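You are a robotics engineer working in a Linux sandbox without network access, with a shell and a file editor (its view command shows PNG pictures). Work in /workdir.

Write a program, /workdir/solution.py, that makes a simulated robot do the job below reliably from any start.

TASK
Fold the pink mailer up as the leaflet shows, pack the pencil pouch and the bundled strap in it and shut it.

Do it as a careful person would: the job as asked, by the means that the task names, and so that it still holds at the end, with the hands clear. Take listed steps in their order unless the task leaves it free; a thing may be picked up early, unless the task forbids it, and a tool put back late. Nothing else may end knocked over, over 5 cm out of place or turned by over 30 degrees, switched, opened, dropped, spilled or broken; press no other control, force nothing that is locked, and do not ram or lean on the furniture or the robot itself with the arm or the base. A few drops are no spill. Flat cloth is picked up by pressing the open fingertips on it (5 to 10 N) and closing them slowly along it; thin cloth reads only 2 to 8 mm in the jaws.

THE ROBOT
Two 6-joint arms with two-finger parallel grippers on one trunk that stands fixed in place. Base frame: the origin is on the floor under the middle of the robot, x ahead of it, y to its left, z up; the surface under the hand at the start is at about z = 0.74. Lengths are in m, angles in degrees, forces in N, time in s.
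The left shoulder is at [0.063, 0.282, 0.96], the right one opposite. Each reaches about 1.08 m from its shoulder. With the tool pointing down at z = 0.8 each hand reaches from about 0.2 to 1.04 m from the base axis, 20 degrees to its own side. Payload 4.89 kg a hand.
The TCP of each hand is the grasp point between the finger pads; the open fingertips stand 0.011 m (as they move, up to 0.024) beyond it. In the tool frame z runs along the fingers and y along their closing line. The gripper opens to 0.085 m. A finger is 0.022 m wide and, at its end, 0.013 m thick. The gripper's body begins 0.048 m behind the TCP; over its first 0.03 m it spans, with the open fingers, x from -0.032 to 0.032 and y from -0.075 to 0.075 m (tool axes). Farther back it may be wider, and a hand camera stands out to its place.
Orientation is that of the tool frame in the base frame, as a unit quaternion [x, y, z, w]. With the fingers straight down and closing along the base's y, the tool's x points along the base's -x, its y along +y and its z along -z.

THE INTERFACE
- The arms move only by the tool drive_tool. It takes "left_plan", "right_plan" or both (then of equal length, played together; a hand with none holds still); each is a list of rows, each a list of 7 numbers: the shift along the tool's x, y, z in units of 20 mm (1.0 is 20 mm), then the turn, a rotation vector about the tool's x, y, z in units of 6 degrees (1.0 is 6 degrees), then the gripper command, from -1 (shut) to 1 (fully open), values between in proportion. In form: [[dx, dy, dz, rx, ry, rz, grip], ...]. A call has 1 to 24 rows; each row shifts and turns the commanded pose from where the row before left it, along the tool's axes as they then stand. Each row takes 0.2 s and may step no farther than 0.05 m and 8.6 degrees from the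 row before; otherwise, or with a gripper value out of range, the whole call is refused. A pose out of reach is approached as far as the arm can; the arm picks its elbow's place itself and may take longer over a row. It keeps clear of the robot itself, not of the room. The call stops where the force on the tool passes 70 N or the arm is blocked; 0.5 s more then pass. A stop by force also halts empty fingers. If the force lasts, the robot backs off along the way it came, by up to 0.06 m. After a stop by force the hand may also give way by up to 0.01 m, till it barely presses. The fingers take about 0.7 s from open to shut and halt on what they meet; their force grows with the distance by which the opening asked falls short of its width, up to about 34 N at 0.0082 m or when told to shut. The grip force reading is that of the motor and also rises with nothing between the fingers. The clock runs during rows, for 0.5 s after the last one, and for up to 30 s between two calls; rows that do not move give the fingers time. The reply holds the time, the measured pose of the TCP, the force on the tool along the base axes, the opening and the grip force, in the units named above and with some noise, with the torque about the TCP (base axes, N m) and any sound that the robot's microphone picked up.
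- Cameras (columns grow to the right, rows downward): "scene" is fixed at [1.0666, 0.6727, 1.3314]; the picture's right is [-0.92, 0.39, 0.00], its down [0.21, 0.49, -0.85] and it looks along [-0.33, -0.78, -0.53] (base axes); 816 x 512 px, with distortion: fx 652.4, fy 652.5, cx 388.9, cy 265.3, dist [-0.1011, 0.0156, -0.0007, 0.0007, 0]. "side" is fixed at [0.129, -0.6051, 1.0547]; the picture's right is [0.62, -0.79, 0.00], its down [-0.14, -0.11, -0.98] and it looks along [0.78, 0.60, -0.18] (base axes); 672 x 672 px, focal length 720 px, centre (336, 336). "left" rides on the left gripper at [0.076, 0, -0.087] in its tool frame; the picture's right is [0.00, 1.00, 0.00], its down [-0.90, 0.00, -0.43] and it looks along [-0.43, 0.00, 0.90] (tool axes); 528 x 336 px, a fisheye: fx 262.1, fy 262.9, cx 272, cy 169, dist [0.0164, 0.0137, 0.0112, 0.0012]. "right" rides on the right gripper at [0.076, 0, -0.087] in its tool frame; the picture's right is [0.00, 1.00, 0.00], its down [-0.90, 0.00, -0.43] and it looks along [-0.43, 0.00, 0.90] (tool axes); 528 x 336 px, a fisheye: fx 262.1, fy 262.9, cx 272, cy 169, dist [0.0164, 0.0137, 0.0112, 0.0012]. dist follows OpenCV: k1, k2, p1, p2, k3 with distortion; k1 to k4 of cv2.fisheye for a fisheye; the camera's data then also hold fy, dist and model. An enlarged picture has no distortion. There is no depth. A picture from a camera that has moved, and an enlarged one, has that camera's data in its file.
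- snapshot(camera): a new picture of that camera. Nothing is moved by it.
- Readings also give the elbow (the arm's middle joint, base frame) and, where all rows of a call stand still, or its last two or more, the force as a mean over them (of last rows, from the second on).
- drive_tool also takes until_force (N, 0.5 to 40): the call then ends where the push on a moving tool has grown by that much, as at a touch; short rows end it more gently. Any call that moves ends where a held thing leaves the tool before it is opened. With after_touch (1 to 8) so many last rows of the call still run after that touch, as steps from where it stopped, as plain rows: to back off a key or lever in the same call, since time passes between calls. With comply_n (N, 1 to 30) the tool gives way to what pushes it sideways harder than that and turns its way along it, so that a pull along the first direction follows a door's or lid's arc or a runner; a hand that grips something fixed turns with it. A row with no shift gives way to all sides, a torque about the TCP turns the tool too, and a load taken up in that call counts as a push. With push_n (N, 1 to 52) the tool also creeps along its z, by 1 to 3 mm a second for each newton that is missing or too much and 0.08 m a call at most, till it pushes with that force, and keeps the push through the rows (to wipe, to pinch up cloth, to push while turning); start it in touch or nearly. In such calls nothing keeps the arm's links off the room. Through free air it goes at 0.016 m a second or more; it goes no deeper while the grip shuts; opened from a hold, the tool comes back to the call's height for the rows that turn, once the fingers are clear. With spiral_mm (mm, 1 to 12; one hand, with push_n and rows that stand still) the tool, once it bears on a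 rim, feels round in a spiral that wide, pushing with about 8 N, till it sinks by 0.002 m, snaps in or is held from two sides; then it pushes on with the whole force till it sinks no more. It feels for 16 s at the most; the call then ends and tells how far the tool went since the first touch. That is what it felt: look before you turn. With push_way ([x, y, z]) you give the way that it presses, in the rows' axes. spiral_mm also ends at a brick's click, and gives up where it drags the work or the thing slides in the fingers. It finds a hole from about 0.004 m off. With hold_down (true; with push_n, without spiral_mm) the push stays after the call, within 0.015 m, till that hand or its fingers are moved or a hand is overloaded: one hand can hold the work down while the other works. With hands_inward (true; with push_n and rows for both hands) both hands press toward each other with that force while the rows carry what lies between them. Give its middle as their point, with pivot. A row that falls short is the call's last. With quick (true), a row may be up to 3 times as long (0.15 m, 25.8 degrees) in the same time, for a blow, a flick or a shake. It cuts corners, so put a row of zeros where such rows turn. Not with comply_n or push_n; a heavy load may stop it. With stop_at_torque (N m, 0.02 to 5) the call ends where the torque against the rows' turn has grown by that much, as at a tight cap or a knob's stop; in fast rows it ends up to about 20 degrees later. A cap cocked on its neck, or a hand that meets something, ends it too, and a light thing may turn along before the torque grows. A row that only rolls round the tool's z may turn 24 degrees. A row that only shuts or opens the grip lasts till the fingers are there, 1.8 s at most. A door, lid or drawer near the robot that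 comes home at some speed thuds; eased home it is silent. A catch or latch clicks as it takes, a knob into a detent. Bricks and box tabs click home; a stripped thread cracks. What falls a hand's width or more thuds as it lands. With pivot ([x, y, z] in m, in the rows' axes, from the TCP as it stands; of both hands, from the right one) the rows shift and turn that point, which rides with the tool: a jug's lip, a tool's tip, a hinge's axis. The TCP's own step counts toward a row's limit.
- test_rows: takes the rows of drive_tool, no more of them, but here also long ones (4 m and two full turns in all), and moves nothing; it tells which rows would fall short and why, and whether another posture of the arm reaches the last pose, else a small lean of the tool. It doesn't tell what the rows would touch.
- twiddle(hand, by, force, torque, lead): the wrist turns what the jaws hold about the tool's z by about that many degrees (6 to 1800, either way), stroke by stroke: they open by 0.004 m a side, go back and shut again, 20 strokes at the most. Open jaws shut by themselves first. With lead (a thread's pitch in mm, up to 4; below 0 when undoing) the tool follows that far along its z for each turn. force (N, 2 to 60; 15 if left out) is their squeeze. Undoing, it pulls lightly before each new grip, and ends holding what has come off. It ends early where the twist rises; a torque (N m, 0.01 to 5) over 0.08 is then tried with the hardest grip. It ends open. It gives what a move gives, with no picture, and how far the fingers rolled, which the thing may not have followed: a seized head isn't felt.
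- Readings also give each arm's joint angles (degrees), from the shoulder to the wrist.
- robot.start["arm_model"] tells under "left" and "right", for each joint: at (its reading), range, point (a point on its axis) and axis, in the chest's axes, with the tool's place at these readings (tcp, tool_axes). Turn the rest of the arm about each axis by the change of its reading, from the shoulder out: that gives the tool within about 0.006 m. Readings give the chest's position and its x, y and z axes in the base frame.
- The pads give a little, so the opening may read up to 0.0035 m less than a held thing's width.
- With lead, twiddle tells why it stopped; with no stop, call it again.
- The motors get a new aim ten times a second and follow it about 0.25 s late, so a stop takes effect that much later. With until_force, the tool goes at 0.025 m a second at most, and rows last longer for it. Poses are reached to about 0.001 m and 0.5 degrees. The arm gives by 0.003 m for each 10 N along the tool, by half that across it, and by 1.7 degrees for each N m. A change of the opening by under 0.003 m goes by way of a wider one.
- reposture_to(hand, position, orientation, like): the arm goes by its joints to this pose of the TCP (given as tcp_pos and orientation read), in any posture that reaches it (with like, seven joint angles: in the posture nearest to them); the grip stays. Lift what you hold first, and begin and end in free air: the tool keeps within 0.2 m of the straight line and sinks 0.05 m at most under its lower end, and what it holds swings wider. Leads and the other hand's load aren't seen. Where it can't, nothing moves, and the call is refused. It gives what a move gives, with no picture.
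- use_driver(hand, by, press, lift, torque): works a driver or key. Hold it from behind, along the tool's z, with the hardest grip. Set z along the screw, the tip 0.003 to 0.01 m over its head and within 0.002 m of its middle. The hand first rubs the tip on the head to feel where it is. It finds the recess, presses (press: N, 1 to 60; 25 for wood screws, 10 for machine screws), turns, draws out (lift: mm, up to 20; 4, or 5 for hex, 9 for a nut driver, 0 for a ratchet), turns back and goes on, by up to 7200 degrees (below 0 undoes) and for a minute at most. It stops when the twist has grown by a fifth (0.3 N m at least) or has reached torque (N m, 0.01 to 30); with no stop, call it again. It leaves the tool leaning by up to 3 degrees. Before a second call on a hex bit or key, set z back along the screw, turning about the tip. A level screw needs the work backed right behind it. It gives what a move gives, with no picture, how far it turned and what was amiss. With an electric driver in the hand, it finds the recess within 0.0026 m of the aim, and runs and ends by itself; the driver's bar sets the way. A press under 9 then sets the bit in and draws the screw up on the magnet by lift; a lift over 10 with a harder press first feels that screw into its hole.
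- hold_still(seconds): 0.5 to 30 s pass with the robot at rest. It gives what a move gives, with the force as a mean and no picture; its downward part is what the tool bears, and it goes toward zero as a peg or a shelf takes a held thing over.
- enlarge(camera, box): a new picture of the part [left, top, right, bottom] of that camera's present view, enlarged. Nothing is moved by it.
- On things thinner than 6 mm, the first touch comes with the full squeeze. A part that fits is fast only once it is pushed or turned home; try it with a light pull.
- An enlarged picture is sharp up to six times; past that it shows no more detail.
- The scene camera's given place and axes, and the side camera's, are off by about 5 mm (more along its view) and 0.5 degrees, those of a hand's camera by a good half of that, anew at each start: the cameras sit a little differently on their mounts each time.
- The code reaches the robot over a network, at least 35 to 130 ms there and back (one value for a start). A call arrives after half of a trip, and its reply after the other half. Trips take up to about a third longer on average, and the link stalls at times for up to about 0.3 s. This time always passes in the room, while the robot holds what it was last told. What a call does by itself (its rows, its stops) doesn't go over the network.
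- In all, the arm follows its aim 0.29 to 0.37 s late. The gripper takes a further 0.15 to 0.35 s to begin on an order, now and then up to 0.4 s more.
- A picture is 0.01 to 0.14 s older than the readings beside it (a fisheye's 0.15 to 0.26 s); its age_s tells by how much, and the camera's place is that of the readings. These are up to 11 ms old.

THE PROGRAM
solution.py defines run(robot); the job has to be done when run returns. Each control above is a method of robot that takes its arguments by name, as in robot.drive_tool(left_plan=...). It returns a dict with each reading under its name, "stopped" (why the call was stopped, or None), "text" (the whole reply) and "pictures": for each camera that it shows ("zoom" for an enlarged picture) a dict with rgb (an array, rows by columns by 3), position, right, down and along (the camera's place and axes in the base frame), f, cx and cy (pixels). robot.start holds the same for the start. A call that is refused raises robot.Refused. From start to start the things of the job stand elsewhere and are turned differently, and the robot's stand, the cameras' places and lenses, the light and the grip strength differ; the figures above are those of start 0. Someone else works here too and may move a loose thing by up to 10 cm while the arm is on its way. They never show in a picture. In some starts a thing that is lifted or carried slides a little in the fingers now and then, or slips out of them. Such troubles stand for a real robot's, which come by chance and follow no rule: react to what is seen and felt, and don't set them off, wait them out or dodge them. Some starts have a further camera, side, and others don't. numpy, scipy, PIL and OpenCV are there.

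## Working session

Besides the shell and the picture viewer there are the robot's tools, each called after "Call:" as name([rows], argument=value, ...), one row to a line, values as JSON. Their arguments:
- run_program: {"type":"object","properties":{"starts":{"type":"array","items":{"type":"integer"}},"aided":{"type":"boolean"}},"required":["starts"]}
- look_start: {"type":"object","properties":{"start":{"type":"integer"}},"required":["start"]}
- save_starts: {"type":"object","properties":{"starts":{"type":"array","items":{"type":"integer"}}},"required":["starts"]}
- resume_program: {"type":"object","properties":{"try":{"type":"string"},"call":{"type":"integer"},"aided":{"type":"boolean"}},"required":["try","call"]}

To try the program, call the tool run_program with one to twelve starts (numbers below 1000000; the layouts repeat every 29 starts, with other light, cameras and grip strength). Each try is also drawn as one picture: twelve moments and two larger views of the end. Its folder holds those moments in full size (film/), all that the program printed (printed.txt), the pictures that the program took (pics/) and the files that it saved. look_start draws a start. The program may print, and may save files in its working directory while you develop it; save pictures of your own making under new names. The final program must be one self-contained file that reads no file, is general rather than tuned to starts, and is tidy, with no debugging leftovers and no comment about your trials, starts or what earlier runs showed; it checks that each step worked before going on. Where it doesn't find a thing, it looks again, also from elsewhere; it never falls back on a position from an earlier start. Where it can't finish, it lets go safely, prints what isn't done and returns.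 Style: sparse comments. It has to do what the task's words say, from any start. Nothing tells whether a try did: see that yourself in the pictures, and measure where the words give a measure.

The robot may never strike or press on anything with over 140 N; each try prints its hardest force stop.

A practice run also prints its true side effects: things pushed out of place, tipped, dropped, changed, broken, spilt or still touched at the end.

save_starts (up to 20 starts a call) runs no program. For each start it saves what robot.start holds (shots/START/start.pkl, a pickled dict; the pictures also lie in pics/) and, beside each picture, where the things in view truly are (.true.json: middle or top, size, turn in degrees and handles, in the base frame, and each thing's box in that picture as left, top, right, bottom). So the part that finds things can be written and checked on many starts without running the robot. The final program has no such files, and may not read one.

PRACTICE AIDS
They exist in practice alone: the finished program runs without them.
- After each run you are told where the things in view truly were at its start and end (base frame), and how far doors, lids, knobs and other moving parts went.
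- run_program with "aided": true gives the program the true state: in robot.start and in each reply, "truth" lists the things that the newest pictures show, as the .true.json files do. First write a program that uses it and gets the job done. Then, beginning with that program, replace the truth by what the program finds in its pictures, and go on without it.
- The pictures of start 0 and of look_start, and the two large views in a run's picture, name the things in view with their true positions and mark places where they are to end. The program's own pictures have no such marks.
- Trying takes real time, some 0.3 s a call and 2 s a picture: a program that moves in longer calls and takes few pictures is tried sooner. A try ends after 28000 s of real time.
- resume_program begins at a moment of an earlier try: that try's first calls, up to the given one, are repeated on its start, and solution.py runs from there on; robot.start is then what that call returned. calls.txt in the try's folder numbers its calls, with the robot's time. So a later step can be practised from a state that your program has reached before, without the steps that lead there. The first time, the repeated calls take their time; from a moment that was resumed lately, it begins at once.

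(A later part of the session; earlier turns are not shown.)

```bash
cd /workdir; cat src/1_geometry.py
```

```text
"""Folds the pink mailer, packs the pouch and the strap and shuts the lid.

Lengths are in mm, angles in degrees. The mailer's frame lies under the middle of its base:
X to the right as seen from the robot, Y toward the lid, Z up.
"""
import cv2
import numpy as np
from scipy import ndimage, spatial
from scipy.spatial.transform import Rotation

SIDE = {'left': -1, 'right': 1}
OTHER = {'left': 'right', 'right': 'left'}
OUTWARD = {'left': 180, 'right': 0}
ACROSS, BACK, UP = np.eye(3)
BENCH = 740.0
FULL = 85.0
PAD = 6.5
CARD = 3.0


class Trouble(Exception):
    pass


def vec(*v):
    return np.array(v, float)


def unit(v):
    return v / np.linalg.norm(v, axis=-1, keepdims=True)


def turn(axis, degrees):
    return cv2.Rodrigues(unit(np.asarray(axis, float)) * np.radians(degrees))[0]


def heading(degrees):
    return vec(np.cos(np.radians(degrees)), np.sin(np.radians(degrees)), 0)


def grid(*axes):
    return np.stack(np.meshgrid(*axes, indexing='ij'), -1).reshape(-1, len(axes)).astype(float)


def tool(camera_to, lean_to=0, lean=0):
    """Fingers down, the hand camera toward one azimuth, the hand leaning toward another."""
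    return turn(heading(lean_to + 90), lean) @ turn(UP, camera_to - 180) @ np.diag([-1., 1, -1])


def from_side(hand, lean):
    """The hand leans to its own side, camera on top."""
    return tool(OUTWARD[hand] + 180, OUTWARD[hand], lean)


def from_front(lean):
    return tool(270, 270, lean)


def tip_reach(gap):
    """How far the fingertips stand beyond the TCP."""
    return np.sqrt(57 ** 2 - (gap / 2 - 6.2) ** 2) - 33


class Pose:
    """TCP place, tool axes and jaw opening."""

    def __init__(self, p, R, gap):
        self.p, self.R, self.gap = np.asarray(p, float), R, gap

    @classmethod
    def of_tip(cls, point, R, gap=0, x=0, y=0):
        return cls(point - R @ vec(x, y, tip_reach(gap)), R, gap)

    @classmethod
    def of_paddle(cls, point, R, toward):
        """The shut fingers, with the edge of their tip that leads that way at the point."""
        lead = np.clip(8 * R.T @ toward, -1, 1)
        return cls.of_tip(point, R, 0, 11 * lead[0], PAD * lead[1])

    @classmethod
    def of_finger(cls, point, R, gap, toward):
        """The open finger on that side, with the inner edge of its tip at the point."""
        return cls.of_tip(point, R, gap, 0, gap / 2 * np.sign(R[:, 1] @ toward))

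    def tip(self):
        return self.p + self.R[:, 2] * tip_reach(self.gap)

    def shifted(self, by):
        return Pose(self.p + by, self.R, self.gap)

    def back(self, by):
        return self.shifted(-by * self.R[:, 2])

    def raised(self, height):
        return self.shifted(UP * max(0, height - self.tip()[2]))

    def turned(self, point, axis, degrees):
        Q = turn(axis, degrees)
        return Pose(point + Q @ (self.p - point), Q @ self.R, self.gap)

    def jaws(self, gap):
        return Pose(self.p, self.R, gap)

    def loaded(self, force, torque):
        """The aim at which the yielding arm stands here under this load."""
        give = self.R @ (vec(.15, .15, .3) * (self.R.T @ force))
        twist = Rotation.from_rotvec(-np.radians(1.7) * np.asarray(torque)).as_matrix()
        return Pose(self.p - give, twist @ self.R, self.gap)


class Frame:
    """An upright frame in the base frame."""

    def __init__(self, x, y, yaw, z=BENCH):
        self.o, self.yaw, self.R = vec(x, y, z), yaw, turn(UP, yaw)

    def out(self, thing):
        if isinstance(thing, Pose):
            return Pose(self.out(thing.p), self.R @ thing.R, thing.gap)
        return self.o + thing @ self.R.T

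    def into(self, thing):
        if isinstance(thing, Pose):
            return Pose(self.into(thing.p), self.R.T @ thing.R, thing.gap)
        return (thing - self.o) @ self.R

    def apart(self, other):
        """How far a point 100 mm from the origin may lie from its place in the other frame."""
        return np.linalg.norm((self.o - other.o)[:2]) + 100 * np.linalg.norm(self.R[:, 0] - other.R[:, 0])


def placed(points, places, z):
    """The points in the base frame for each of the places (x, y, yaw)."""
    spin = np.exp(1j * np.radians(places[:, 2:]))
    flat = (points[:, 0] + 1j * points[:, 1]) * spin + places[:, :1] + 1j * places[:, 1:2]
    return np.stack([flat.real, flat.imag, np.broadcast_to(z + points[:, 2], flat.shape)], -1)


class Panel:
    """A panel of the flat blank. It extends one way from its crease, which lies so far that way from the origin."""

    def __init__(self, parent, way, crease, corners):
        self.parent, self.way = parent, way
        self.pivot, self.axis = crease * way + UP * CARD / 2, np.cross(way, UP)
        corners = np.array([(x, y, CARD / 2) for x, y in corners])
        following = np.roll(corners, -1, 0)
        sense = np.sign(np.cross(corners, following)[:, 2].sum())
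        rim, along = [], []
        for a, b in zip(corners, following):
            n = int(np.linalg.norm(b - a) / 6) + 1
            rim += [a + (b - a) * (i + .5) / n for i in range(n)]
            along += [sense * unit(b - a)] * n
        self.rim, self.along = np.array(rim), np.array(along)
        self.outward = np.cross(self.along, UP)


def blank():
    def both(*half):
        return list(half) + [(-x, y) for x, y in reversed(half)]

    def flip(corners, kx, ky=1):
        return [(kx * x, ky * y) for x, y in corners]

    panels = {
        'base': Panel(None, BACK, 0, both((90.8, -54), (90.8, 54))),
        'front': Panel('base', -BACK, 54, both((4, -103), (9, -107), (10.5, -112.8), (87.5, -112.8), (87.5, -54))),
        'back': Panel('base', BACK, 54, both((87.5, 54), (87.5, 113.6))),
        'lid': Panel('back', BACK, 113.6, both((79.3, 113.6), (79.3, 217.6))),
        'tuck': Panel('lid', BACK, 217.6, both((74.9, 217.6), (74.9, 250), (71.3, 259.5), (63.8, 266.4), (54.5, 269.8)))}
    ear = [(87.5, 56), (132, 56), (136.8, 61), (136.8, 94.5), (112, 109), (87.5, 111)]
    wing = [(79.3, 115.5), (94, 119), (108, 129.3), (122.6, 147.5), (128.9, 160), (128.9, 192.8), (79.3, 210.7)]
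    inner = [(156.7, 51.3), (212.7, 48), (212.7, 38), (215.2, 37), (215.2, 20), (212.7, 19)]
    for hand, k in SIDE.items():
        for name, parent, crease, corners in (
                ('front ear', 'front', 87.5, flip(ear, 1, -1)),
                ('back ear', 'back', 87.5, ear),
                ('wing', 'lid', 79.3, wing),
                ('outer', 'base', 90.8, [(90.8, -55), (149.8, -55), (149.8, 55), (90.8, 55)]),
                ('top', hand + ' outer', 149.8, [(149.8, -51.3), (156.7, -51.3), (156.7, 51.3), (149.8, 51.3)]),
                ('inner', hand + ' top', 156.7, inner + flip(inner, 1, -1)[::-1])):
            panels[hand + ' ' + name] = Panel(parent, k * ACROSS, crease, flip(corners, k))
    return panels


PANELS = blank()
OWNER = np.concatenate([[name] * len(panel.rim) for name, panel in PANELS.items()])
LATCHED = 90, 90, 90
SIDE_SHAPES = [LATCHED, *grid((0, 15, 30, 45), [0, 40], [0]), *grid((45, 60, 75), [40], [70])]


def creases(name):
    """A hand's name stands for the three creases of the side flap on its side."""
    return [name + ' outer', name + ' top', name + ' inner'] if name in SIDE else [name]


class Mailer:
    """Where the mailer stands and how far each crease is folded."""

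    def __init__(self, frame, angles=None):
        self.frame, self.angle = frame, dict(angles or dict.fromkeys(PANELS, 0.))

    def folded(self, angles):
        return Mailer(self.frame, {**self.angle, **angles})

    def motion(self, name):
        """The turn and shift that take a panel from the flat blank to where it is."""
        panel = PANELS[name]
        if panel.parent is None:
            return np.eye(3), np.zeros(3)
        R, shift = self.motion(panel.parent)
        Q = turn(panel.axis, self.angle[name])
        return R @ Q, shift + R @ (panel.pivot - Q @ panel.pivot)

    def point(self, name, out, aside, above=-CARD / 2):
        """A point so far out from a panel's crease, by default on the outer face; aside is its X or Y when flat."""
        panel = PANELS[name]
        R, shift = self.motion(name)
        return shift + R @ (panel.pivot + out * panel.way + aside * np.abs(panel.axis) + above * UP)

    def pushing(self, name, angle, out, aside, R):
        """The shut fingers on the outer face of a panel that is folded so far."""
        bent = self.folded({name: angle})
        return Pose.of_paddle(bent.point(name, out, aside), R, bent.motion(name)[0] @ UP)

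    def rim(self):
        """Points round every panel, with the directions along the rim and away from the panel."""
        parts = []
        for name, panel in PANELS.items():
            R, shift = self.motion(name)
            parts.append(np.stack([panel.rim @ R.T + shift, panel.along @ R.T, panel.outward @ R.T]))
        return np.concatenate(parts, 1)
```

```bash
cd /workdir; sed -n 118,250p src/5_job.py
```

```text
        depth = 80 + 75 * abs(np.sin(np.radians(yaw - self.bench.yaw)))
        return max((Frame(*self.bench.out(vec(x, depth, 0))[:2], yaw) for x in range(220, 291, 10)), key=merit)

    def grasp_front(self, hand):
        pinch = self.upright_pinch(hand)
        if np.linalg.norm(self.stands(hand).tip() - pinch.tip()) > 15:
            self.approach(hand, pinch.jaws(60), 60, 150)
        self.go(hand, pinch.jaws(30))
        self.pinch(hand, pinch, CARD)
        self.expect({'front': 90})

    def carry(self):
        hand, goal = self.carrier, self.work_place()
        self.grasp_front(hand)
        grasp = self.at(hand)
        tilted = grasp.turned(vec(0, 270, 0), ACROSS, -14)
        self.go(hand, tilted, step=10, swing=4)
        beside = self.at(OTHER[hand])
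        self.mailer = Mailer(goal, self.mailer.angle)
        self.both({hand: [tilted], OTHER[hand]: [beside]}, step=15, swing=3)
        self.go(hand, grasp, step=10)
        self.inspect([OTHER[hand]], 'front')
        if self.mailer.frame.apart(goal) > 30:
            raise Trouble('the blank has not come along')

    def raise_back(self):
        """One hand tips the blank, the other gets under the lid and swings it over with the back wall."""
        holder, hand = self.carrier, OTHER[self.carrier]
        k = SIDE[holder]

        def swing(angle):
            bent = self.mailer.folded({'back': angle, 'lid': 0})
            point = bent.point('back', 187, -60 * k, -10) - 14 * UP * np.cos(np.radians(min(angle, 90)))
            return Pose.of_tip(point, from_side(hand, 52))

        def press(angle, out=50, aside=-20):
            bent = self.mailer.folded({'back': angle})
            return Pose.of_paddle(bent.point('back', out, aside * k), tool(OUTWARD[holder], 90, 20), -BACK)

        if not 1 < self.gap(holder) < 7:
            self.grasp_front(holder)
        grasp, under = self.at(holder), Pose.of_tip(vec(-60 * k, 238, 12), from_side(hand, 52))
        self.go(holder, grasp.turned(vec(215 * k, 50, 0), vec(-145, 215 * k, 0), 16), step=10, swing=4)
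        self.feel(holder, CARD)
        beside = under.shifted(-42 * k * ACROSS)
        self.travel({hand: beside}, 170, beside, under)
        self.go(holder, grasp, step=10, swing=4)
        self.release(holder, 60, 60)
        self.pin(holder, Pose.of_paddle(vec(45 * k, -20, CARD), tool(270, OUTWARD[holder], 20), -UP), 25, 100)
        self.expect({'front': 70, 'back': 6, 'lid': 4})
        self.watch(SIDE)
        self.go(hand, *map(swing, (15, 25, 35, 45, 55, 65, 75, 85, 75, 65, 55, 45, 40)), step=25)
        self.lift(holder, 90)
        self.pin(holder, Pose.of_paddle(vec(143 * k, -12, CARD), tool(OUTWARD[holder], OUTWARD[holder], 27), -UP), 25, 100)
        self.expect({'back': 41, 'lid': 2})
        self.watch(SIDE, 'back')
        self.go(hand, *map(swing, range(45, 136, 10)), step=25)
        self.go(hand, press(133, 180, -50), press(133), step=15)
        self.go(hand, *map(press, (150, 158, 166, 174, 180)), step=4, slack=35)
        self.go(hand, press(140), *(Pose.of_tip(vec(x * k, y, z), tool(OUTWARD[holder], 90, lean))
                                    for x, y, z, lean in ((-20, 65, 50, 12), (-20, 150, 60, 0), (-170, 140, 130, 0))))
        self.lift(holder, 100)
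        self.expect({'front': 70, 'back': 80, 'left back ear': -12, 'right back ear': -12})
        self.inspect(SIDE, 'back', 'front', 'lid')
        self.require('back', 68)

    def hold_front(self, hand):
        pinch = Pose.of_tip(vec(30 * SIDE[hand], -54, 32), from_side(hand, 30)).turned(vec(0, -54, CARD / 2), ACROSS, 3)
        self.approach(hand, pinch.jaws(60), 50, 130)
        self.pinch(hand, pinch, CARD)
        self.expect({'front': 87})
        self.inspect([OTHER[hand]], 'back')

    def fold_ears(self, hand):
        k, R = SIDE[hand], from_side(hand, 50)
        self.hold_front(OTHER[hand])
        for wall, j, out, aside in ('back', 1, 31, vec(-5 * k, 48, 0)), ('front', -1, 27, vec(0, -22, 0)):
            ear = '%s %s ear' % (hand, wall)

            def sweep(angle):
                return self.mailer.pushing(ear, angle, out, 77 * j, R)

            clear = sweep(95).shifted(45 * k * ACROSS)
            self.approach(hand, sweep(0).shifted(aside), 70, 120)
            self.go(hand, *map(sweep, (*range(0, 136, 15), 148)), step=10)
            stuck = self.resisted(hand, 9)
            self.go(hand, sweep(120), sweep(95), clear, clear.back(50))
            if stuck:
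                raise Trouble('the %s sticks' % ear)
            self.expect({ear: 75})
        ears = hand + ' back ear', hand + ' front ear'
        self.inspect([hand], 'back', *ears)
        for ear in ears:
            self.require(ear, 45)

    def right_ears(self):
        self.fold_ears('right')
        self.release('left', 60, 60)
        self.expect({'front': 80})
        self.inspect(SIDE, 'front', 'back')

    def nudge_back(self, hand):
        """A push on the lid's wing brings the back wall upright again."""
        def push(angle):
            return self.mailer.folded({'back': angle}).pushing(hand + ' wing', 0, 38, 165.6, from_side(hand, 60))

        behind = push(self.mailer.angle['back'] - 9)
        self.approach(hand, behind, 60, 150)
        self.go(hand, push(80), push(91), push(80), push(74), step=5)
        self.go(hand, push(74).back(60))
        self.expect({'back': 83})
        self.inspect([hand], 'back')

    def clasp_ears(self, hand):
        """Takes both ears of one side by their tips and presses them down, which holds both walls upright."""
        k, holder, back = SIDE[hand], OTHER[hand], min(84, self.mailer.angle['back'])
        self.go(holder, self.at(holder).turned(vec(0, -54, CARD / 2), ACROSS, 86 - back), swing=2)
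        pinch = Pose.of_tip(vec(87.5 * k, 6.5, 20), from_front(25))
        self.approach(hand, pinch.shifted(7 * k * ACROSS).jaws(50), 70, 120)
        self.go(hand, pinch, step=2)
        self.pinch(hand, pinch, CARD)
        self.release(holder, 50, 60)
        depth = self.stands(hand).p[2] - (88 - back) / 1.1
        for _ in range(14):
            left = self.stands(hand).p[2] - depth
            if left < .7:
                break
            self.go(hand, self.at(hand).shifted(-UP * np.clip(left, 1, 3)), step=3)
        self.go(hand, self.at(hand).shifted(.35 * self.force(hand) @ self.mailer.frame.R))
        self.expect({'front': 87, 'back': 87, hand + ' front ear': 90, hand + ' back ear': 90})
        self.inspect([holder], 'back')
        self.require('back', 78)
```

```bash
cd /workdir; cat src/2_motion.py; cat dev/wrap.py; cat dev/build.py; cat dev/sub.py; cat dev/lg.sh; cat tmp/e.py
```

```text
class Linkage:
    """Kinematics of one arm, from the model that the robot gives."""
    JOINTS = [0, 1, 3, 4, 5, 6]

    def __init__(self, start, hand):
        model = start['arm_model'][hand]
        chest, axes = 1000 * vec(*start['chest position']), np.array(start['chest axes'])
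        self.home = np.array(model['at'])[self.JOINTS]
        self.low, self.high = np.array(model['range'])[self.JOINTS].T
        self.points = chest + 1000 * np.array(model['point'])[self.JOINTS] @ axes
        self.axes = unit(np.array(model['axis'])[self.JOINTS] @ axes)
        self.tcp = chest + 1000 * np.array(model['tcp']) @ axes
        self.tool = Rotation.from_matrix((np.array(model['tool_axes']) @ axes).T).as_matrix()

    def forward(self, q):
        """TCP, tool axes, and each joint's point and axis."""
        spins = Rotation.from_rotvec(self.axes * np.radians(q - self.home)[:, None]).as_matrix()
        R, shift, points, axes = np.eye(3), np.zeros(3), [], []
        for point, axis, spin in zip(self.points, self.axes, spins):
            points.append(R @ point + shift)
            axes.append(R @ axis)
            R = R @ spin
            shift = points[-1] - R @ point
        return R @ self.tcp + shift, R @ self.tool, np.array(points), np.array(axes)

    def follow(self, q, pose):
        """The joint angles after going straight to the pose, limits aside; None if out of reach."""
        for _ in range(60):
            p, R, points, axes = self.forward(q)
            miss = np.r_[pose.p - p, 200 * spin_of(pose.R @ R.T)]
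            size = np.linalg.norm(miss)
            if size < .5:
                return q
            J = np.vstack([np.cross(axes, p - points).T, 200 * axes.T])
            change = np.degrees(J.T @ np.linalg.solve(J @ J.T + 25 * np.eye(6), miss * min(1, 70 / size)))
            q = q + change * min(1, 20 / np.abs(change).max())
        return None

    def posture(self, pose):
        """Joint angles for the pose with the elbow up and the wrist as at the start."""
        swing = Rotation.align_vectors([pose.R[:, 2]], [self.tool[:, 2]])[0].as_matrix()
        q = self.follow(self.home, Pose(pose.p, swing @ self.tool, 0))
        q = q if q is None else self.follow(q, pose)
        if q is not None:
            q[5] = (q[5] + 180) % 360 - 180
        return q

    def reaches(self, *poses):
        """Whether the arm can go through the poses in one posture."""
        q = self.posture(poses[0])
        for pose in poses:
            q = q if q is None else self.follow(q, pose)
            if q is None or np.any(q < self.low + 3) or np.any(q > self.high - 3) or q[2] < 14:
                return False
        return True


def spin_of(R):
    return Rotation.from_matrix(R).as_rotvec()


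class Arms:
    """Moves the hands through poses in the base frame and keeps track of their aims."""

    def __init__(self, robot):
        self.robot, self.reply, self.heard, self.aim = robot, robot.start, '', {}
        self.linkage = {hand: Linkage(robot.start, hand) for hand in SIDE}
        for hand in SIDE:
            self.rebase(hand, self.gap(hand))

    def gap(self, hand):
        return min(FULL, 1000 * self.reply[hand + '_opening'])

    def force(self, hand):
        return vec(*self.reply.get(hand + '_mean force', self.reply[hand + '_wrist_force']))

    def pose(self, hand):
        R = Rotation.from_quat(self.reply[hand + '_orientation']).as_matrix()
        return Pose(1000 * vec(*self.reply[hand + '_tcp_pos']), R, self.gap(hand))

    def rebase(self, hand, gap=None):
        """Takes the aim anew from the readings."""
        now = self.pose(hand).jaws(self.aim[hand].gap if gap is None else gap)
        if np.linalg.norm(self.force(hand)) > 2:
            now = now.loaded(self.force(hand), self.reply[hand + '_torque'])
        self.aim[hand] = now

    def across(self, hand, start, goal):
        """Poses from start to goal: the fingertips go straight, the wrist turns within its limits."""
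        arm = self.linkage[hand]
        a, b = arm.posture(start), arm.posture(goal)
        if a is None or not arm.reaches(goal):
            raise Trouble('the %s hand cannot reach its place' % hand)
        n = int(np.abs(b - a)[3:].max() / 30) + 1
        return [Pose.of_tip(start.tip() + t * (goal.tip() - start.tip()), arm.forward(a + t * (b - a))[1], goal.gap)
                for t in np.arange(1, n) / n] + [goal]

    def rows(self, paths, step, swing):
        at = {hand: self.aim[hand] for hand in paths}
        rows = {hand: [] for hand in paths}
        for goals in zip(*paths.values()):
            legs = {hand: (goal.p - at[hand].p, spin_of(at[hand].R.T @ goal.R), goal) for hand, goal in zip(paths, goals)}
            n = max(max(np.linalg.norm(shift) / step, np.degrees(np.linalg.norm(spin)) / swing)
                    for shift, spin, _ in legs.values())
            n = max(1, int(np.ceil(n)))
            for hand, (shift, spin, goal) in legs.items():
                R = at[hand].R
                for gap in np.linspace(at[hand].gap, goal.gap, n + 1)[1:]:
                    grip = np.clip(2 * gap / FULL - 1, -1, 1)
                    rows[hand].append([float(v) for v in (*(R.T @ shift / n / 20), *(np.degrees(spin) / n / 6), grip)])
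                    R = R @ Rotation.from_rotvec(spin / n).as_matrix()
                at[hand] = goal
        return rows

    def move(self, paths, step=40, swing=8, **options):
        """Returns why the move was stopped, or None."""
        rows = self.rows(paths, step, swing)
        if not options:
            rows = {hand: plan + [[0.] * 6 + plan[-1][6:]] for hand, plan in rows.items()}
        for first in range(0, len(next(iter(rows.values()))), 24):
            plans = {hand + '_plan': plan[first:first + 24] for hand, plan in rows.items()}
            self.reply = self.robot.drive_tool(**plans, **options)
            self.heard += str(self.reply.get('heard', ''))
            if self.reply['stopped']:
                for hand in paths:
                    self.rebase(hand, (plans[hand + '_plan'][-1][6] + 1) * FULL / 2)
                return self.reply['stopped']
        for hand, path in paths.items():
            free = not options and np.linalg.norm(self.force(hand)) < 2.5
            self.aim[hand] = self.pose(hand).jaws(path[-1].gap) if free else path[-1]
        return None

    def wait(self, seconds=.5):
        self.reply = self.robot.hold_still(seconds=seconds)


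import pickle, traceback, sys, time
np.set_printoptions(precision=1, suppress=True, linewidth=200)
def short(n): return ''.join(w[0] for w in n.split())
TN = {'front': 'front wall', 'back': 'back wall', 'lid': 'lid', 'tuck': 'tuck flap'}
for h in SIDE:
    TN.update({h + ' front ear': h + ' front ear', h + ' back ear': h + ' back ear', h + ' wing': h + ' lid wing', h + ' outer': h + ' outer wall', h + ' top': h + ' wall top', h + ' inner': h + ' inner wall'})
class Count:
    def __init__(s, r, n): s.r, s.n, s.start, s.Refused = r, n, r.start, r.Refused
    def __getattr__(s, k):
        def f(**kw):
            s.n += 1
            return getattr(s.r, k)(**kw)
        return f
_fit = fit
def fit(*a):
    m, q = _fit(*a); SHARES.append(round(float(q), 2)); return m, q
SHARES = []; LOOKS = []; OUT = []
def say(*a):
    OUT.append(' '.join(map(str, a)))
class Dev(Job):
    def T(s): return {t['name'].replace('pink mailer ', ''): t for t in s.reply.get('truth', [])}
    def true_frame(s):
        T = s.T()
        if 'pink mailer' not in T: return None
        m = T['pink mailer']; a = m['yaw']
        if 'left outer wall' in T and 'right outer wall' in T:
            d = np.array(T['right outer wall']['pivot']) - T['left outer wall']['pivot']; a = np.degrees(np.arctan2(d[1], d[0]))
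        return Frame(m['centre'][0] * 1000, m['centre'][1] * 1000, a)
    def where(s):
        return '/'.join('%s:%d' % (f.name, f.lineno) for f in traceback.extract_stack() if f.name in Job.__dict__ and f.name not in ('attempt', '__init__'))[-34:]
    def status(s, seen=False):
        T, F = s.T(), s.true_frame()
        if F is None: return ''
        e = s.mailer.frame.into(F.o)
        out = 'box %.1f %.1f y%.1f t%s |' % (e[0], e[1], F.yaw - s.mailer.frame.yaw, T['pink mailer'].get('tilt'))
        for n, tn in TN.items():
            if tn in T and (abs(T[tn]['now']) > 3 or s.mailer.angle[n] > 3):
                out += ' %s=%.0f' % (short(n), T[tn]['now'])
                if seen and abs(T[tn]['now'] - s.mailer.angle[n]) > 2: out += '(%.0f)' % s.mailer.angle[n]
        return out
    def move(s, paths, **kw):
        h0 = len(s.heard); st = super().move(paths, **kw); h = next(iter(paths))
        say('  #%d' % s.robot.n, s.where(), h[0], s.stands(h).tip().round(0), 'w%.1f' % s.gap(h), 'F', (s.force(h) @ s.mailer.frame.R).round(0), s.status(), s.heard[h0:], (st or '')[:50])
        return st
    def look(s, *hands):
        P = super().look(*hands)
        LOOKS.append(dict(n=s.robot.n, where=s.where(), hands=hands, data=[p.data for p in P], state=s.state(), truth=s.T(), poses={h: (s.pose(h).p, s.pose(h).R, s.gap(h)) for h in SIDE}))
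        return P
    def recognise(s, pictures, unsure):
        SHARES.clear(); ok = super().recognise(pictures, unsure); LOOKS[-1]['unsure'] = unsure
        say('SEE #%d L%d' % (s.robot.n, len(LOOKS) - 1), s.where(), ok, SHARES, s.status(True))
        return ok
    def photos(s):
        from PIL import Image
        ims = [s.robot.snapshot(camera=c)['pictures'][c]['rgb'] for c in SIDE]
        for c in 'scene', 'side':
            d = s.robot.start['pictures'].get(c)
            if d:
                v = np.array([d['right'], d['down'], d['along']]) @ (s.mailer.frame.out(vec(0, 0, 70)) / 1000 - d['position']); u, w = v[:2] / v[2] * d['f'] + (d['cx'], d['cy']); r = .2 * d['f'] / v[2]
                H, W = d['rgb'].shape[:2]; box = [int(max(0, u - r)), int(max(0, w - r * .64)), int(min(W, u + r)), int(min(H, w + r * .64))]
                try: ims.append(s.robot.enlarge(camera=c, box=box)['pictures']['zoom']['rgb'])
                except Exception as e: say('nozoom', e)
        M = Image.new('RGB', (1320, 840))
        for i, im in enumerate(ims): M.paste(Image.fromarray(im).resize((660, 420)), (i % 2 * 660, i // 2 * 420))
        M.save('x_%d.png' % s.robot.n)
    def spot(s, item, hand):
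        r = super().spot(item, hand); s.item(item, item.frame); return r
    def item(s, item, f):
        t = s.T().get(item.name)
        if t and f: say('ITEM L%d' % (len(LOOKS) - 1), item.name, 'score %.2f' % item.score, 'err', f.into(np.array(t['centre']) * 1000)[:2], '%.0f' % ((t['yaw'] - f.yaw + 90) % 180 - 90), 'at', s.mailer.frame.into(np.array(t['centre']) * 1000))
        else: say('ITEM L%d' % (len(LOOKS) - 1), item.name, f and s.mailer.frame.into(f.o), getattr(item, 'score', 0))
    def state(s):
        fr = lambda f: f and [float(f.o[0]), float(f.o[1]), float(f.yaw)]
        extra = {k: v for k, v in vars(s).items() if isinstance(v, (str, bool, int, set)) and k != 'heard'}
        return dict(frame=fr(s.mailer.frame), angle={k: float(v) for k, v in s.mailer.angle.items()}, mount={h: m.tolist() for h, m in s.mount.items()},
                    bench=fr(s.bench), items=[fr(i.frame) for i in s.items], extra=extra, gaps={h: float(a.gap) for h, a in s.aim.items()})
    def restore(s, d):
        fr = lambda f: f and Frame(*f)
        s.mailer = Mailer(fr(d['frame']), d['angle']); s.bench = fr(d['bench']); vars(s).update(d['extra'])
        for h in SIDE: s.mount[h][:] = d['mount'][h]; s.rebase(h, d['gaps'][h])
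        for i, f in zip(s.items, d['items']): i.frame = fr(f)
def run(robot):
    n0 = 0
    if STATE: robot.start['arm_model'] = STATE['model']; n0 = STATE['n']
    job = Dev(Count(robot, n0)); states = {}; fails = 0; t0 = time.time()
    if STATE: job.restore(STATE)
    let_go = job.let_go
    def logged():
        nonlocal fails
        e = sys.exc_info()[1]; fails += 1
        if isinstance(e, Trouble):
            msg = 'TROUBLE #%d %s %s %s' % (job.robot.n, e, ['%s:%d' % (f.name, f.lineno) for f in traceback.extract_tb(e.__traceback__)][1:5], job.status())
            say(msg); print(msg[:260]); say('TEXT', job.reply.get('text', '')[:300].replace('\n', ' ')); job.photos()
        if fails > RETRIES: raise SystemExit
        let_go()
    job.let_go = logged
    try:
        for i, (name, step, unsure) in enumerate(job.steps()):
            if not FIRST <= i <= LAST: continue
            states[i] = dict(job.state(), n=job.robot.n, model=robot.start['arm_model'])
            say('STEP', i, name, '#%d' % job.robot.n, 't%.0f' % job.reply['time'])
            job.attempt(step, unsure)
            if i == 0:
                say('SEE', job.status(), job.mount, 'bench', job.bench.o, job.bench.yaw)
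                for it in job.items: job.item(it, it.frame)
        states[LAST + 1] = dict(job.state(), n=job.robot.n, model=robot.start['arm_model'])
        job.wait(20); T = job.T(); print('done', job.status(), 'wing z', [T[n]['centre'][2] for n in T if 'wing' in n])
    except (SystemExit, Trouble): pass
    finally:
        say('END', 'real %.0f' % (time.time() - t0))
        open('log.txt', 'w').write('\n'.join(OUT) + '\n'); pickle.dump(states, open('states.pkl', 'wb')); pickle.dump(LOOKS, open('looks.pkl', 'wb'))
# build.py [final] | [from RUN STEP] [look IDX CALL] [exp FILE] [last N] [retries N]
import sys,glob,pickle
a=sys.argv[1:]; src=''.join(open(f).read() for f in sorted(glob.glob('/workdir/src/*.py')))
opt=lambda k,d:int(a[a.index(k)+1]) if k in a else d
if 'final' not in a:
    st,first=None,0
    if 'from' in a:
        i=a.index('from'); d=sorted(glob.glob('/workdir/runs/%s*'%a[i+1]))[-1]; first=int(a[i+2]); st=pickle.load(open(d+'/states.pkl','rb'))[first]
        if 'look' in a:
            i=a.index('look'); st.update(pickle.load(open(d+'/looks.pkl','rb'))[int(a[i+1])]['state'],n=int(a[i+2]))
        print('resume',d,'call',st['n'])
    src+='\nSTATE=%r\nFIRST=%d;LAST=%d;RETRIES=%d\n'%(st,first,opt('last',99),opt('retries',0))+open('/workdir/dev/wrap.py').read()
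    if 'exp' in a: src+=open('/workdir/'+a[a.index('exp')+1]).read()
open('/workdir/solution.py','w').write(src)
def sub(p,*pairs):
    p='/workdir/'+p; s=open(p).read()
    for a,b in pairs:
        assert s.count(a)==1,(s.count(a),a)
        s=s.replace(a,b)
    open(p,'w').write(s)
# lg.sh RUN FROM TO : log lines between two call numbers
awk -v a=$2 -v b=$3 '{if(match($0,/#[0-9]+/))n=substr($0,RSTART+1,RLENGTH-1)+0; if(n>=a&&n<=b)print}' /workdir/runs/$1*/log.txt | sed -E 's/^ +//; s/#([0-9]+) [^ ]*\/([a-z_]+:[0-9]+)/#\1 \2/; s/(L[0-9]+) [^ ]*\/([a-z_]+:[0-9]+)/\1 \2/; s/\. +/ /g; s/\.\]/]/g; s/\[ +/[/g; s/stopped in row.*/STOP/; s/box //' | cut -c1-${4:-150}
def approach(s,hand,pose,by,height):
    Job.approach(s,hand,pose,by,height)
    if s.resisted(hand,4) or s.reply['stopped']: say('TOUCH', s.reply['text'][:200]); s.photos()
Dev.approach=approach
```

```bash
cd /workdir; ls runs | tail -20; sed -n 250,262p src/5_job.py; for r in runs/065*; do echo $r; ls $r | head -20; done 2>/dev/null | head -60
```

```text
061_start12
061_start3
061_start7
062_start10
062_start12
062_start2
062_start3
063_start10
064_start10
064_start16
064_start2
064_start5
065_start1
065_start10
065_start14
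065_start16
065_start2
065_start3
065_start5
065_start8

    def raise_side(self, hand, pivot, tip):
        """The other hand tips the mailer; the shut fingers get under the side flap and lay it over the ears."""
        k, holder = SIDE[hand], OTHER[hand]

        def paddle(x, z, slope, lean, spin):
            normal = vec(-k * np.sin(np.radians(slope)), 0, np.cos(np.radians(slope)))
            R = tool(OUTWARD[holder] + k * spin, OUTWARD[hand], lean)
            return Pose.of_paddle(vec(k * x, -2, z) - normal * CARD / 2, R, normal)

        def rising(angle, lean, spin=0, out=83):
            return paddle(90.7 + out * np.cos(np.radians(angle)), 1.5 + out * np.sin(np.radians(angle)), angle, lean, spin)

runs/065_start1
calls.txt
film
film.png
log.txt
looks.pkl
pics
printed.txt
solution.py
states.pkl
x_45.png
runs/065_start10
calls.txt
film
film.png
log.txt
looks.pkl
pics
printed.txt
solution.py
states.pkl
x_54.png
runs/065_start14
calls.txt
film
film.png
log.txt
looks.pkl
pics
printed.txt
solution.py
states.pkl
x_116.png
x_323.png
runs/065_start16
calls.txt
film
film.png
log.txt
looks.pkl
pics
printed.txt
solution.py
states.pkl
x_46.png
runs/065_start2
calls.txt
film
film.png
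log.txt
looks.pkl
pics
printed.txt
solution.py
states.pkl
x_181.png
runs/065_start3
calls.txt
film
film.png
```

```bash
cd /workdir; cat src/3_vision.py
```

```text
class Picture:
    """A picture of a hand camera. The mount is that camera's error: a shift and a turn in its own axes."""

    def __init__(self, data, mount):
        self.data, self.mount = data, mount
        self.place, self.axes = 1000 * vec(*data['position']), np.array([data[k] for k in ('right', 'down', 'along')])
        red, green, blue = cv2.split(cv2.GaussianBlur(data['rgb'].astype(np.float32), (0, 0), .7) + 5)
        self.reds, light = (red, red - green), np.max([red, green, blue], 0)
        self.colour = np.dstack([np.log(red / green).clip(-.35, .3), np.log(blue / green).clip(-.45, .45)])
        self.lit = light > .42 * np.percentile(light, 85)
        self.card = self.lit & (self.colour[..., 1] > -.17) & (red < 2 * green) & ((red > 1.04 * green) | (red > 250))
        self.colour[self.lit & ~self.card, 0] = self.colour[self.lit & ~self.card, 0].clip(None, .04)

    def project(self, points, mount=None):
        mount, data = self.mount if mount is None else mount, self.data
        d = ((points - self.place) @ self.axes.T - mount[:3]) @ cv2.Rodrigues(np.radians(mount[3:]))[0]
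        radius = np.hypot(d[..., 0], d[..., 1]) + 1e-9
        angle = np.arctan2(radius, d[..., 2]).clip(None, 1.5)
        scale = angle * np.polyval([*data['dist'][::-1], 1], angle ** 2) / radius
        return d[..., :2] * scale[..., None] * (data['f'], data['fy']) + (data['cx'], data['cy'])

    @staticmethod
    def read(image, pixels):
        """The image at the nearest pixels; zero outside it."""
        u, v = np.moveaxis(np.rint(pixels).astype(int), -1, 0)
        inside = (u >= 0) & (u < image.shape[1]) & (v >= 0) & (v < image.shape[0])
        values = image[v * inside, u * inside]
        values[~inside] = 0
        return values

    def match(self, points, colours, places, z):
        """For each place, how well the picture's colours at the points go with the given ones."""
        scores = []
        for some in np.array_split(places, len(places) * len(points) // 300000 + 1):
            pixels = self.project(placed(points, some, z))
            weight = self.read(self.lit, pixels)[..., None]
            count = weight.sum(1, keepdims=True) + 1e-6
            seen, wanted = (weight * (c - (weight * c).sum(1, keepdims=True) / count)
                            for c in (self.read(self.colour, pixels), colours))
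            noise = .04 ** 2 * len(points)
            scores.append((seen * wanted).sum((1, 2)) / np.sqrt(((seen ** 2).sum((1, 2)) + noise) * spread(colours)))
        return np.concatenate(scores)

    def shape(self, pixels):
        """The mask of the mailer whose rim falls on these pixels."""
        mask = np.zeros(self.lit.shape, np.uint8)
        for name in PANELS:
            cv2.fillPoly(mask, [np.rint(16 * pixels[OWNER == name]).astype(np.int32)], 1, shift=4)
        return mask > 0

    def likeness(self, mailer):
        mask = self.shape(self.project(mailer.frame.out(mailer.rim()[0])))
        return np.corrcoef(np.r_[mask[self.lit], 0, 1], np.r_[self.colour[self.lit, 0], 0, 0])[0, 1]

    def outline(self, mailer):
        """The rim points on the mailer's silhouette: their numbers, pixels and outward normals, longer where near."""
        points, along, outward = mailer.rim()
        face, sight = np.cross(outward, along), mailer.frame.into(self.place) - points
        facing = np.sum(face * unit(sight), 1)
        far_side = np.sum(outward * sight, 1) < 0
        middle, ahead, beyond, edge = (self.project(mailer.frame.out(points + d)) for d in (
            0, along, outward, face * (CARD / 2 * np.sign(facing) * far_side)[:, None]))
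        normal = unit((ahead - middle)[:, ::-1] * (1, -1) + 1e-9)
        normal *= np.sign(np.sum(normal * (beyond - middle), 1, keepdims=True) + 1e-9)
        normal *= (300 / np.linalg.norm(sight, axis=1, keepdims=True)).clip(1, 3)
        mask = self.shape(middle)
        keep = (np.abs(facing) > .2) & self.read(mask, middle - 4 * normal) & self.read(self.lit, middle - 4 * normal)
        for by in (2.5, 5):
            keep &= ~self.read(mask, middle + by * normal) & self.read(np.ones_like(mask), middle + by * normal)
        return np.flatnonzero(keep), edge[keep], normal[keep]

    def edges(self, pixels, normal, reach):
        """How far along each normal the card ends, and whether it does within the reach."""
        steps = np.arange(-reach - 3, reach + 3.1, .5)
        line = pixels[:, None] + steps[:, None] * normal[:, None]
        profiles = [ndimage.map_coordinates(image, line.T[::-1], order=1, mode='nearest').T for image in self.reds]
        drop = -ndimage.gaussian_filter1d(profiles, 2, order=1).min(0)
        peaks = (drop == ndimage.maximum_filter1d(drop, 3)) & (drop > 1.5) & (np.abs(steps) <= reach)
        peaks &= self.read(self.card, line - 3 * normal[:, None])
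        best = np.argmax((peaks * drop / (1 + .5 * (steps / reach) ** 2))[:, 1:-1], 1) + 1
        before, peak, after = (drop[np.arange(len(best)), best + i] for i in (-1, 0, 1))
        found = peaks.any(1)
        return found * (steps[best] + .25 * (after - before) / (2 * peak - before - after).clip(1e-6)), found


def spread(colours):
    return np.sum((colours - colours.mean(0)) ** 2)


MAT, PINK, GREY, BLUE, TAN, STRIPE = np.array([(-.22, -.15), (.22, .03), (0, -.05), (-.33, .4), (.03, -.17), (.24, .13)])


def search(pictures, points, colours, middle, reach, step, z):
    """The best place (x, y, yaw) for a pattern of coloured points, and its score."""
    step = np.array(step, float)
    places = middle + grid(*(s * np.arange(-(r // s), r // s + 1) for r, s in zip(reach, step)))
    for _ in range(4):
        scores = np.max([picture.match(points, colours, places, z) for picture in pictures], 0)
        best, step = places[np.argsort(-scores)[:8]], step / 2
        places = np.unique((best[:, None] + grid(*[range(-2, 3)] * 3) * step).reshape(-1, 3), axis=0)
    return best[0], scores.max()


def locate(mailer, pictures, middle, reach):
    """The mailer, folded as it is, at the place where its silhouette fits best."""
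    points, _, outward = mailer.rim()
    keep = np.unique(np.concatenate([picture.outline(mailer)[0] for picture in pictures]))
    if not any(mailer.angle.values()) or len(keep) < 40:
        inside = np.linalg.norm((points + 12 * outward)[:, None] - points, axis=2).min(1) < 8
        keep = np.flatnonzero(~inside)
    keep = keep[::len(keep) // 60 + 1]
    pattern = np.vstack([points[keep] - 13 * outward[keep], points[keep] + 13 * outward[keep]])
    colours = np.repeat([PINK, MAT], len(keep), 0)
    place, _ = search(pictures, pattern, colours, middle, reach, (18, 18, 8), mailer.frame.o[2])
    return Mailer(Frame(*place, mailer.frame.o[2]), mailer.angle)


def refold(mailer, pictures, name):
    """The mailer with one crease, or one whole side flap, folded so that it looks most like the pictures."""
    def merit(trial):
        change = abs(trial.angle[names[0]] - mailer.angle[names[0]])
        return np.mean([picture.likeness(trial) for picture in pictures]) - 3e-5 * change

    names, shapes = creases(name), SIDE_SHAPES if name in SIDE else grid(range(0, 121, 10))
    return max([mailer] + [mailer.folded(dict(zip(names, shape))) for shape in shapes], key=merit)


def fit(mailer, pictures, doubt, mounts=()):
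    """Lays the silhouette on the card's edges. Doubt tells by how much each crease's angle may be off.

    Returns the mailer and the share of the silhouette that fits. The mounts that are given are adjusted too.
    """
    names, frame = list(doubt), mailer.frame
    prior = np.r_[frame.o[:2], frame.yaw, [mailer.angle[name] for name in names], np.zeros(6 * len(mounts))]
    sigma = np.r_[20, 20, 10, list(doubt.values()), ([2] * 3 + [.3] * 3) * len(mounts)]

    def build(values):
        for mount, error in zip(mounts, values[3 + len(names):].reshape(-1, 6)):
            mount[:] = error
        return Mailer(Frame(*values[:3], frame.o[2]), {**mailer.angle, **dict(zip(names, values[3:]))})

    def depths(values, outlines):
        model = build(values)
        points = model.frame.out(model.rim()[0])
        return np.concatenate([np.sum(picture.project(points[keep]) * normal, 1) / np.sum(normal ** 2, 1)
                               for picture, (keep, _, normal) in zip(pictures, outlines)])

    values = prior.copy()
    for reach in (14, 12, 9, 6, 4, 3, 2):
        model = build(values)
        outlines = [picture.outline(model) for picture in pictures]
        edges = [picture.edges(pixels, normal, reach) for picture, (_, pixels, normal) in zip(pictures, outlines)]
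        miss, found = (np.concatenate(part) for part in zip(*edges))
        here = depths(values, outlines)
        glare = np.repeat(np.eye(len(pictures)), [len(keep) for keep, _, _ in outlines], 1)
        J = np.vstack([[10 * (depths(values + d, outlines) - here) for d in .1 * np.eye(len(values))], glare]).T
        stiffness, pull = np.r_[sigma, [.3] * len(glare)] ** -2., np.r_[prior - values, np.zeros(len(glare))]
        change = np.zeros(len(pull))
        for scale in np.array([1, .5, .3, .3, .3]) * reach:
            weighted = J.T * found / (1 + ((miss - J @ change) / scale) ** 2) ** 2
            change = np.linalg.solve(weighted @ J + np.diag(stiffness), weighted @ miss + stiffness * pull)
        values = values + change[:len(values)]
    return build(values), np.sum(found & (np.abs(miss) < 1.5)) / max(len(miss), 50)


class Item:
    """A thing to pack, known by its colour and that of a mark on its top."""

    def __init__(self, name, size, body, mark, mark_size):
        self.name, (self.length, self.width, self.height) = name, size
        self.body, self.mark, self.mark_size = body, mark, vec(*mark_size)
        self.frame = None

    def pattern(self, columns, rows, ground):
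        half = vec(self.length, self.width) / 2
        flat = grid(np.linspace(-1, 1, columns), np.linspace(-1, 1, rows)) * (half + 8)
        on, marked = (np.all(np.abs(flat) < size, 1, keepdims=True) for size in (half, self.mark_size / 2))
        heights = np.where(marked, self.height, self.height * .6)
        return np.c_[flat, heights], np.where(marked, self.mark, np.where(on, self.body, ground))

    def find(self, pictures, middle, reach, z=BENCH, ground=MAT):
        """The frame under the item, or None."""
        place, _ = search(pictures, *self.pattern(8, 5, ground), (*middle[:2], 0), (reach, reach, 90), (10, 10, 15), z)
        place, self.score = search(pictures, *self.pattern(30, 15, ground), place, (9, 9, 9), (3, 3, 3), z)
        return Frame(*place, z) if self.score > .6 else None


def find_bench(pictures, mailer):
    """The frame at the front left corner of the green mat under the mailer, or None."""
    xs, ys = np.arange(250, 1250, 4), np.arange(-700, 700, 4)
    cells = grid(xs, ys, [BENCH])
    green = np.zeros(len(cells), bool)
    for picture in pictures:
        red, blue = picture.read(picture.colour * picture.lit[..., None], picture.project(cells)).T
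        green |= (red < -.11) & (blue < .35 * red + .03)
    patches = ndimage.label(ndimage.binary_opening(green.reshape(len(xs), -1), iterations=2))[0].ravel()
    beside = spatial.KDTree(mailer.frame.out(mailer.rim()[0])).query(cells)[0] < 12
    mat = cells[np.isin(patches, np.flatnonzero(np.bincount(patches[beside])[1:] > 15) + 1)]
    if len(mat) < 2000:
        return None
    frame = min((Frame(0, 0, mailer.frame.yaw + by) for by in range(-45, 45)),
                key=lambda frame: np.ptp(frame.into(mat)[:, :2], axis=0).prod())
    return Frame(*frame.out(frame.into(mat).min(0))[:2], frame.yaw)
```

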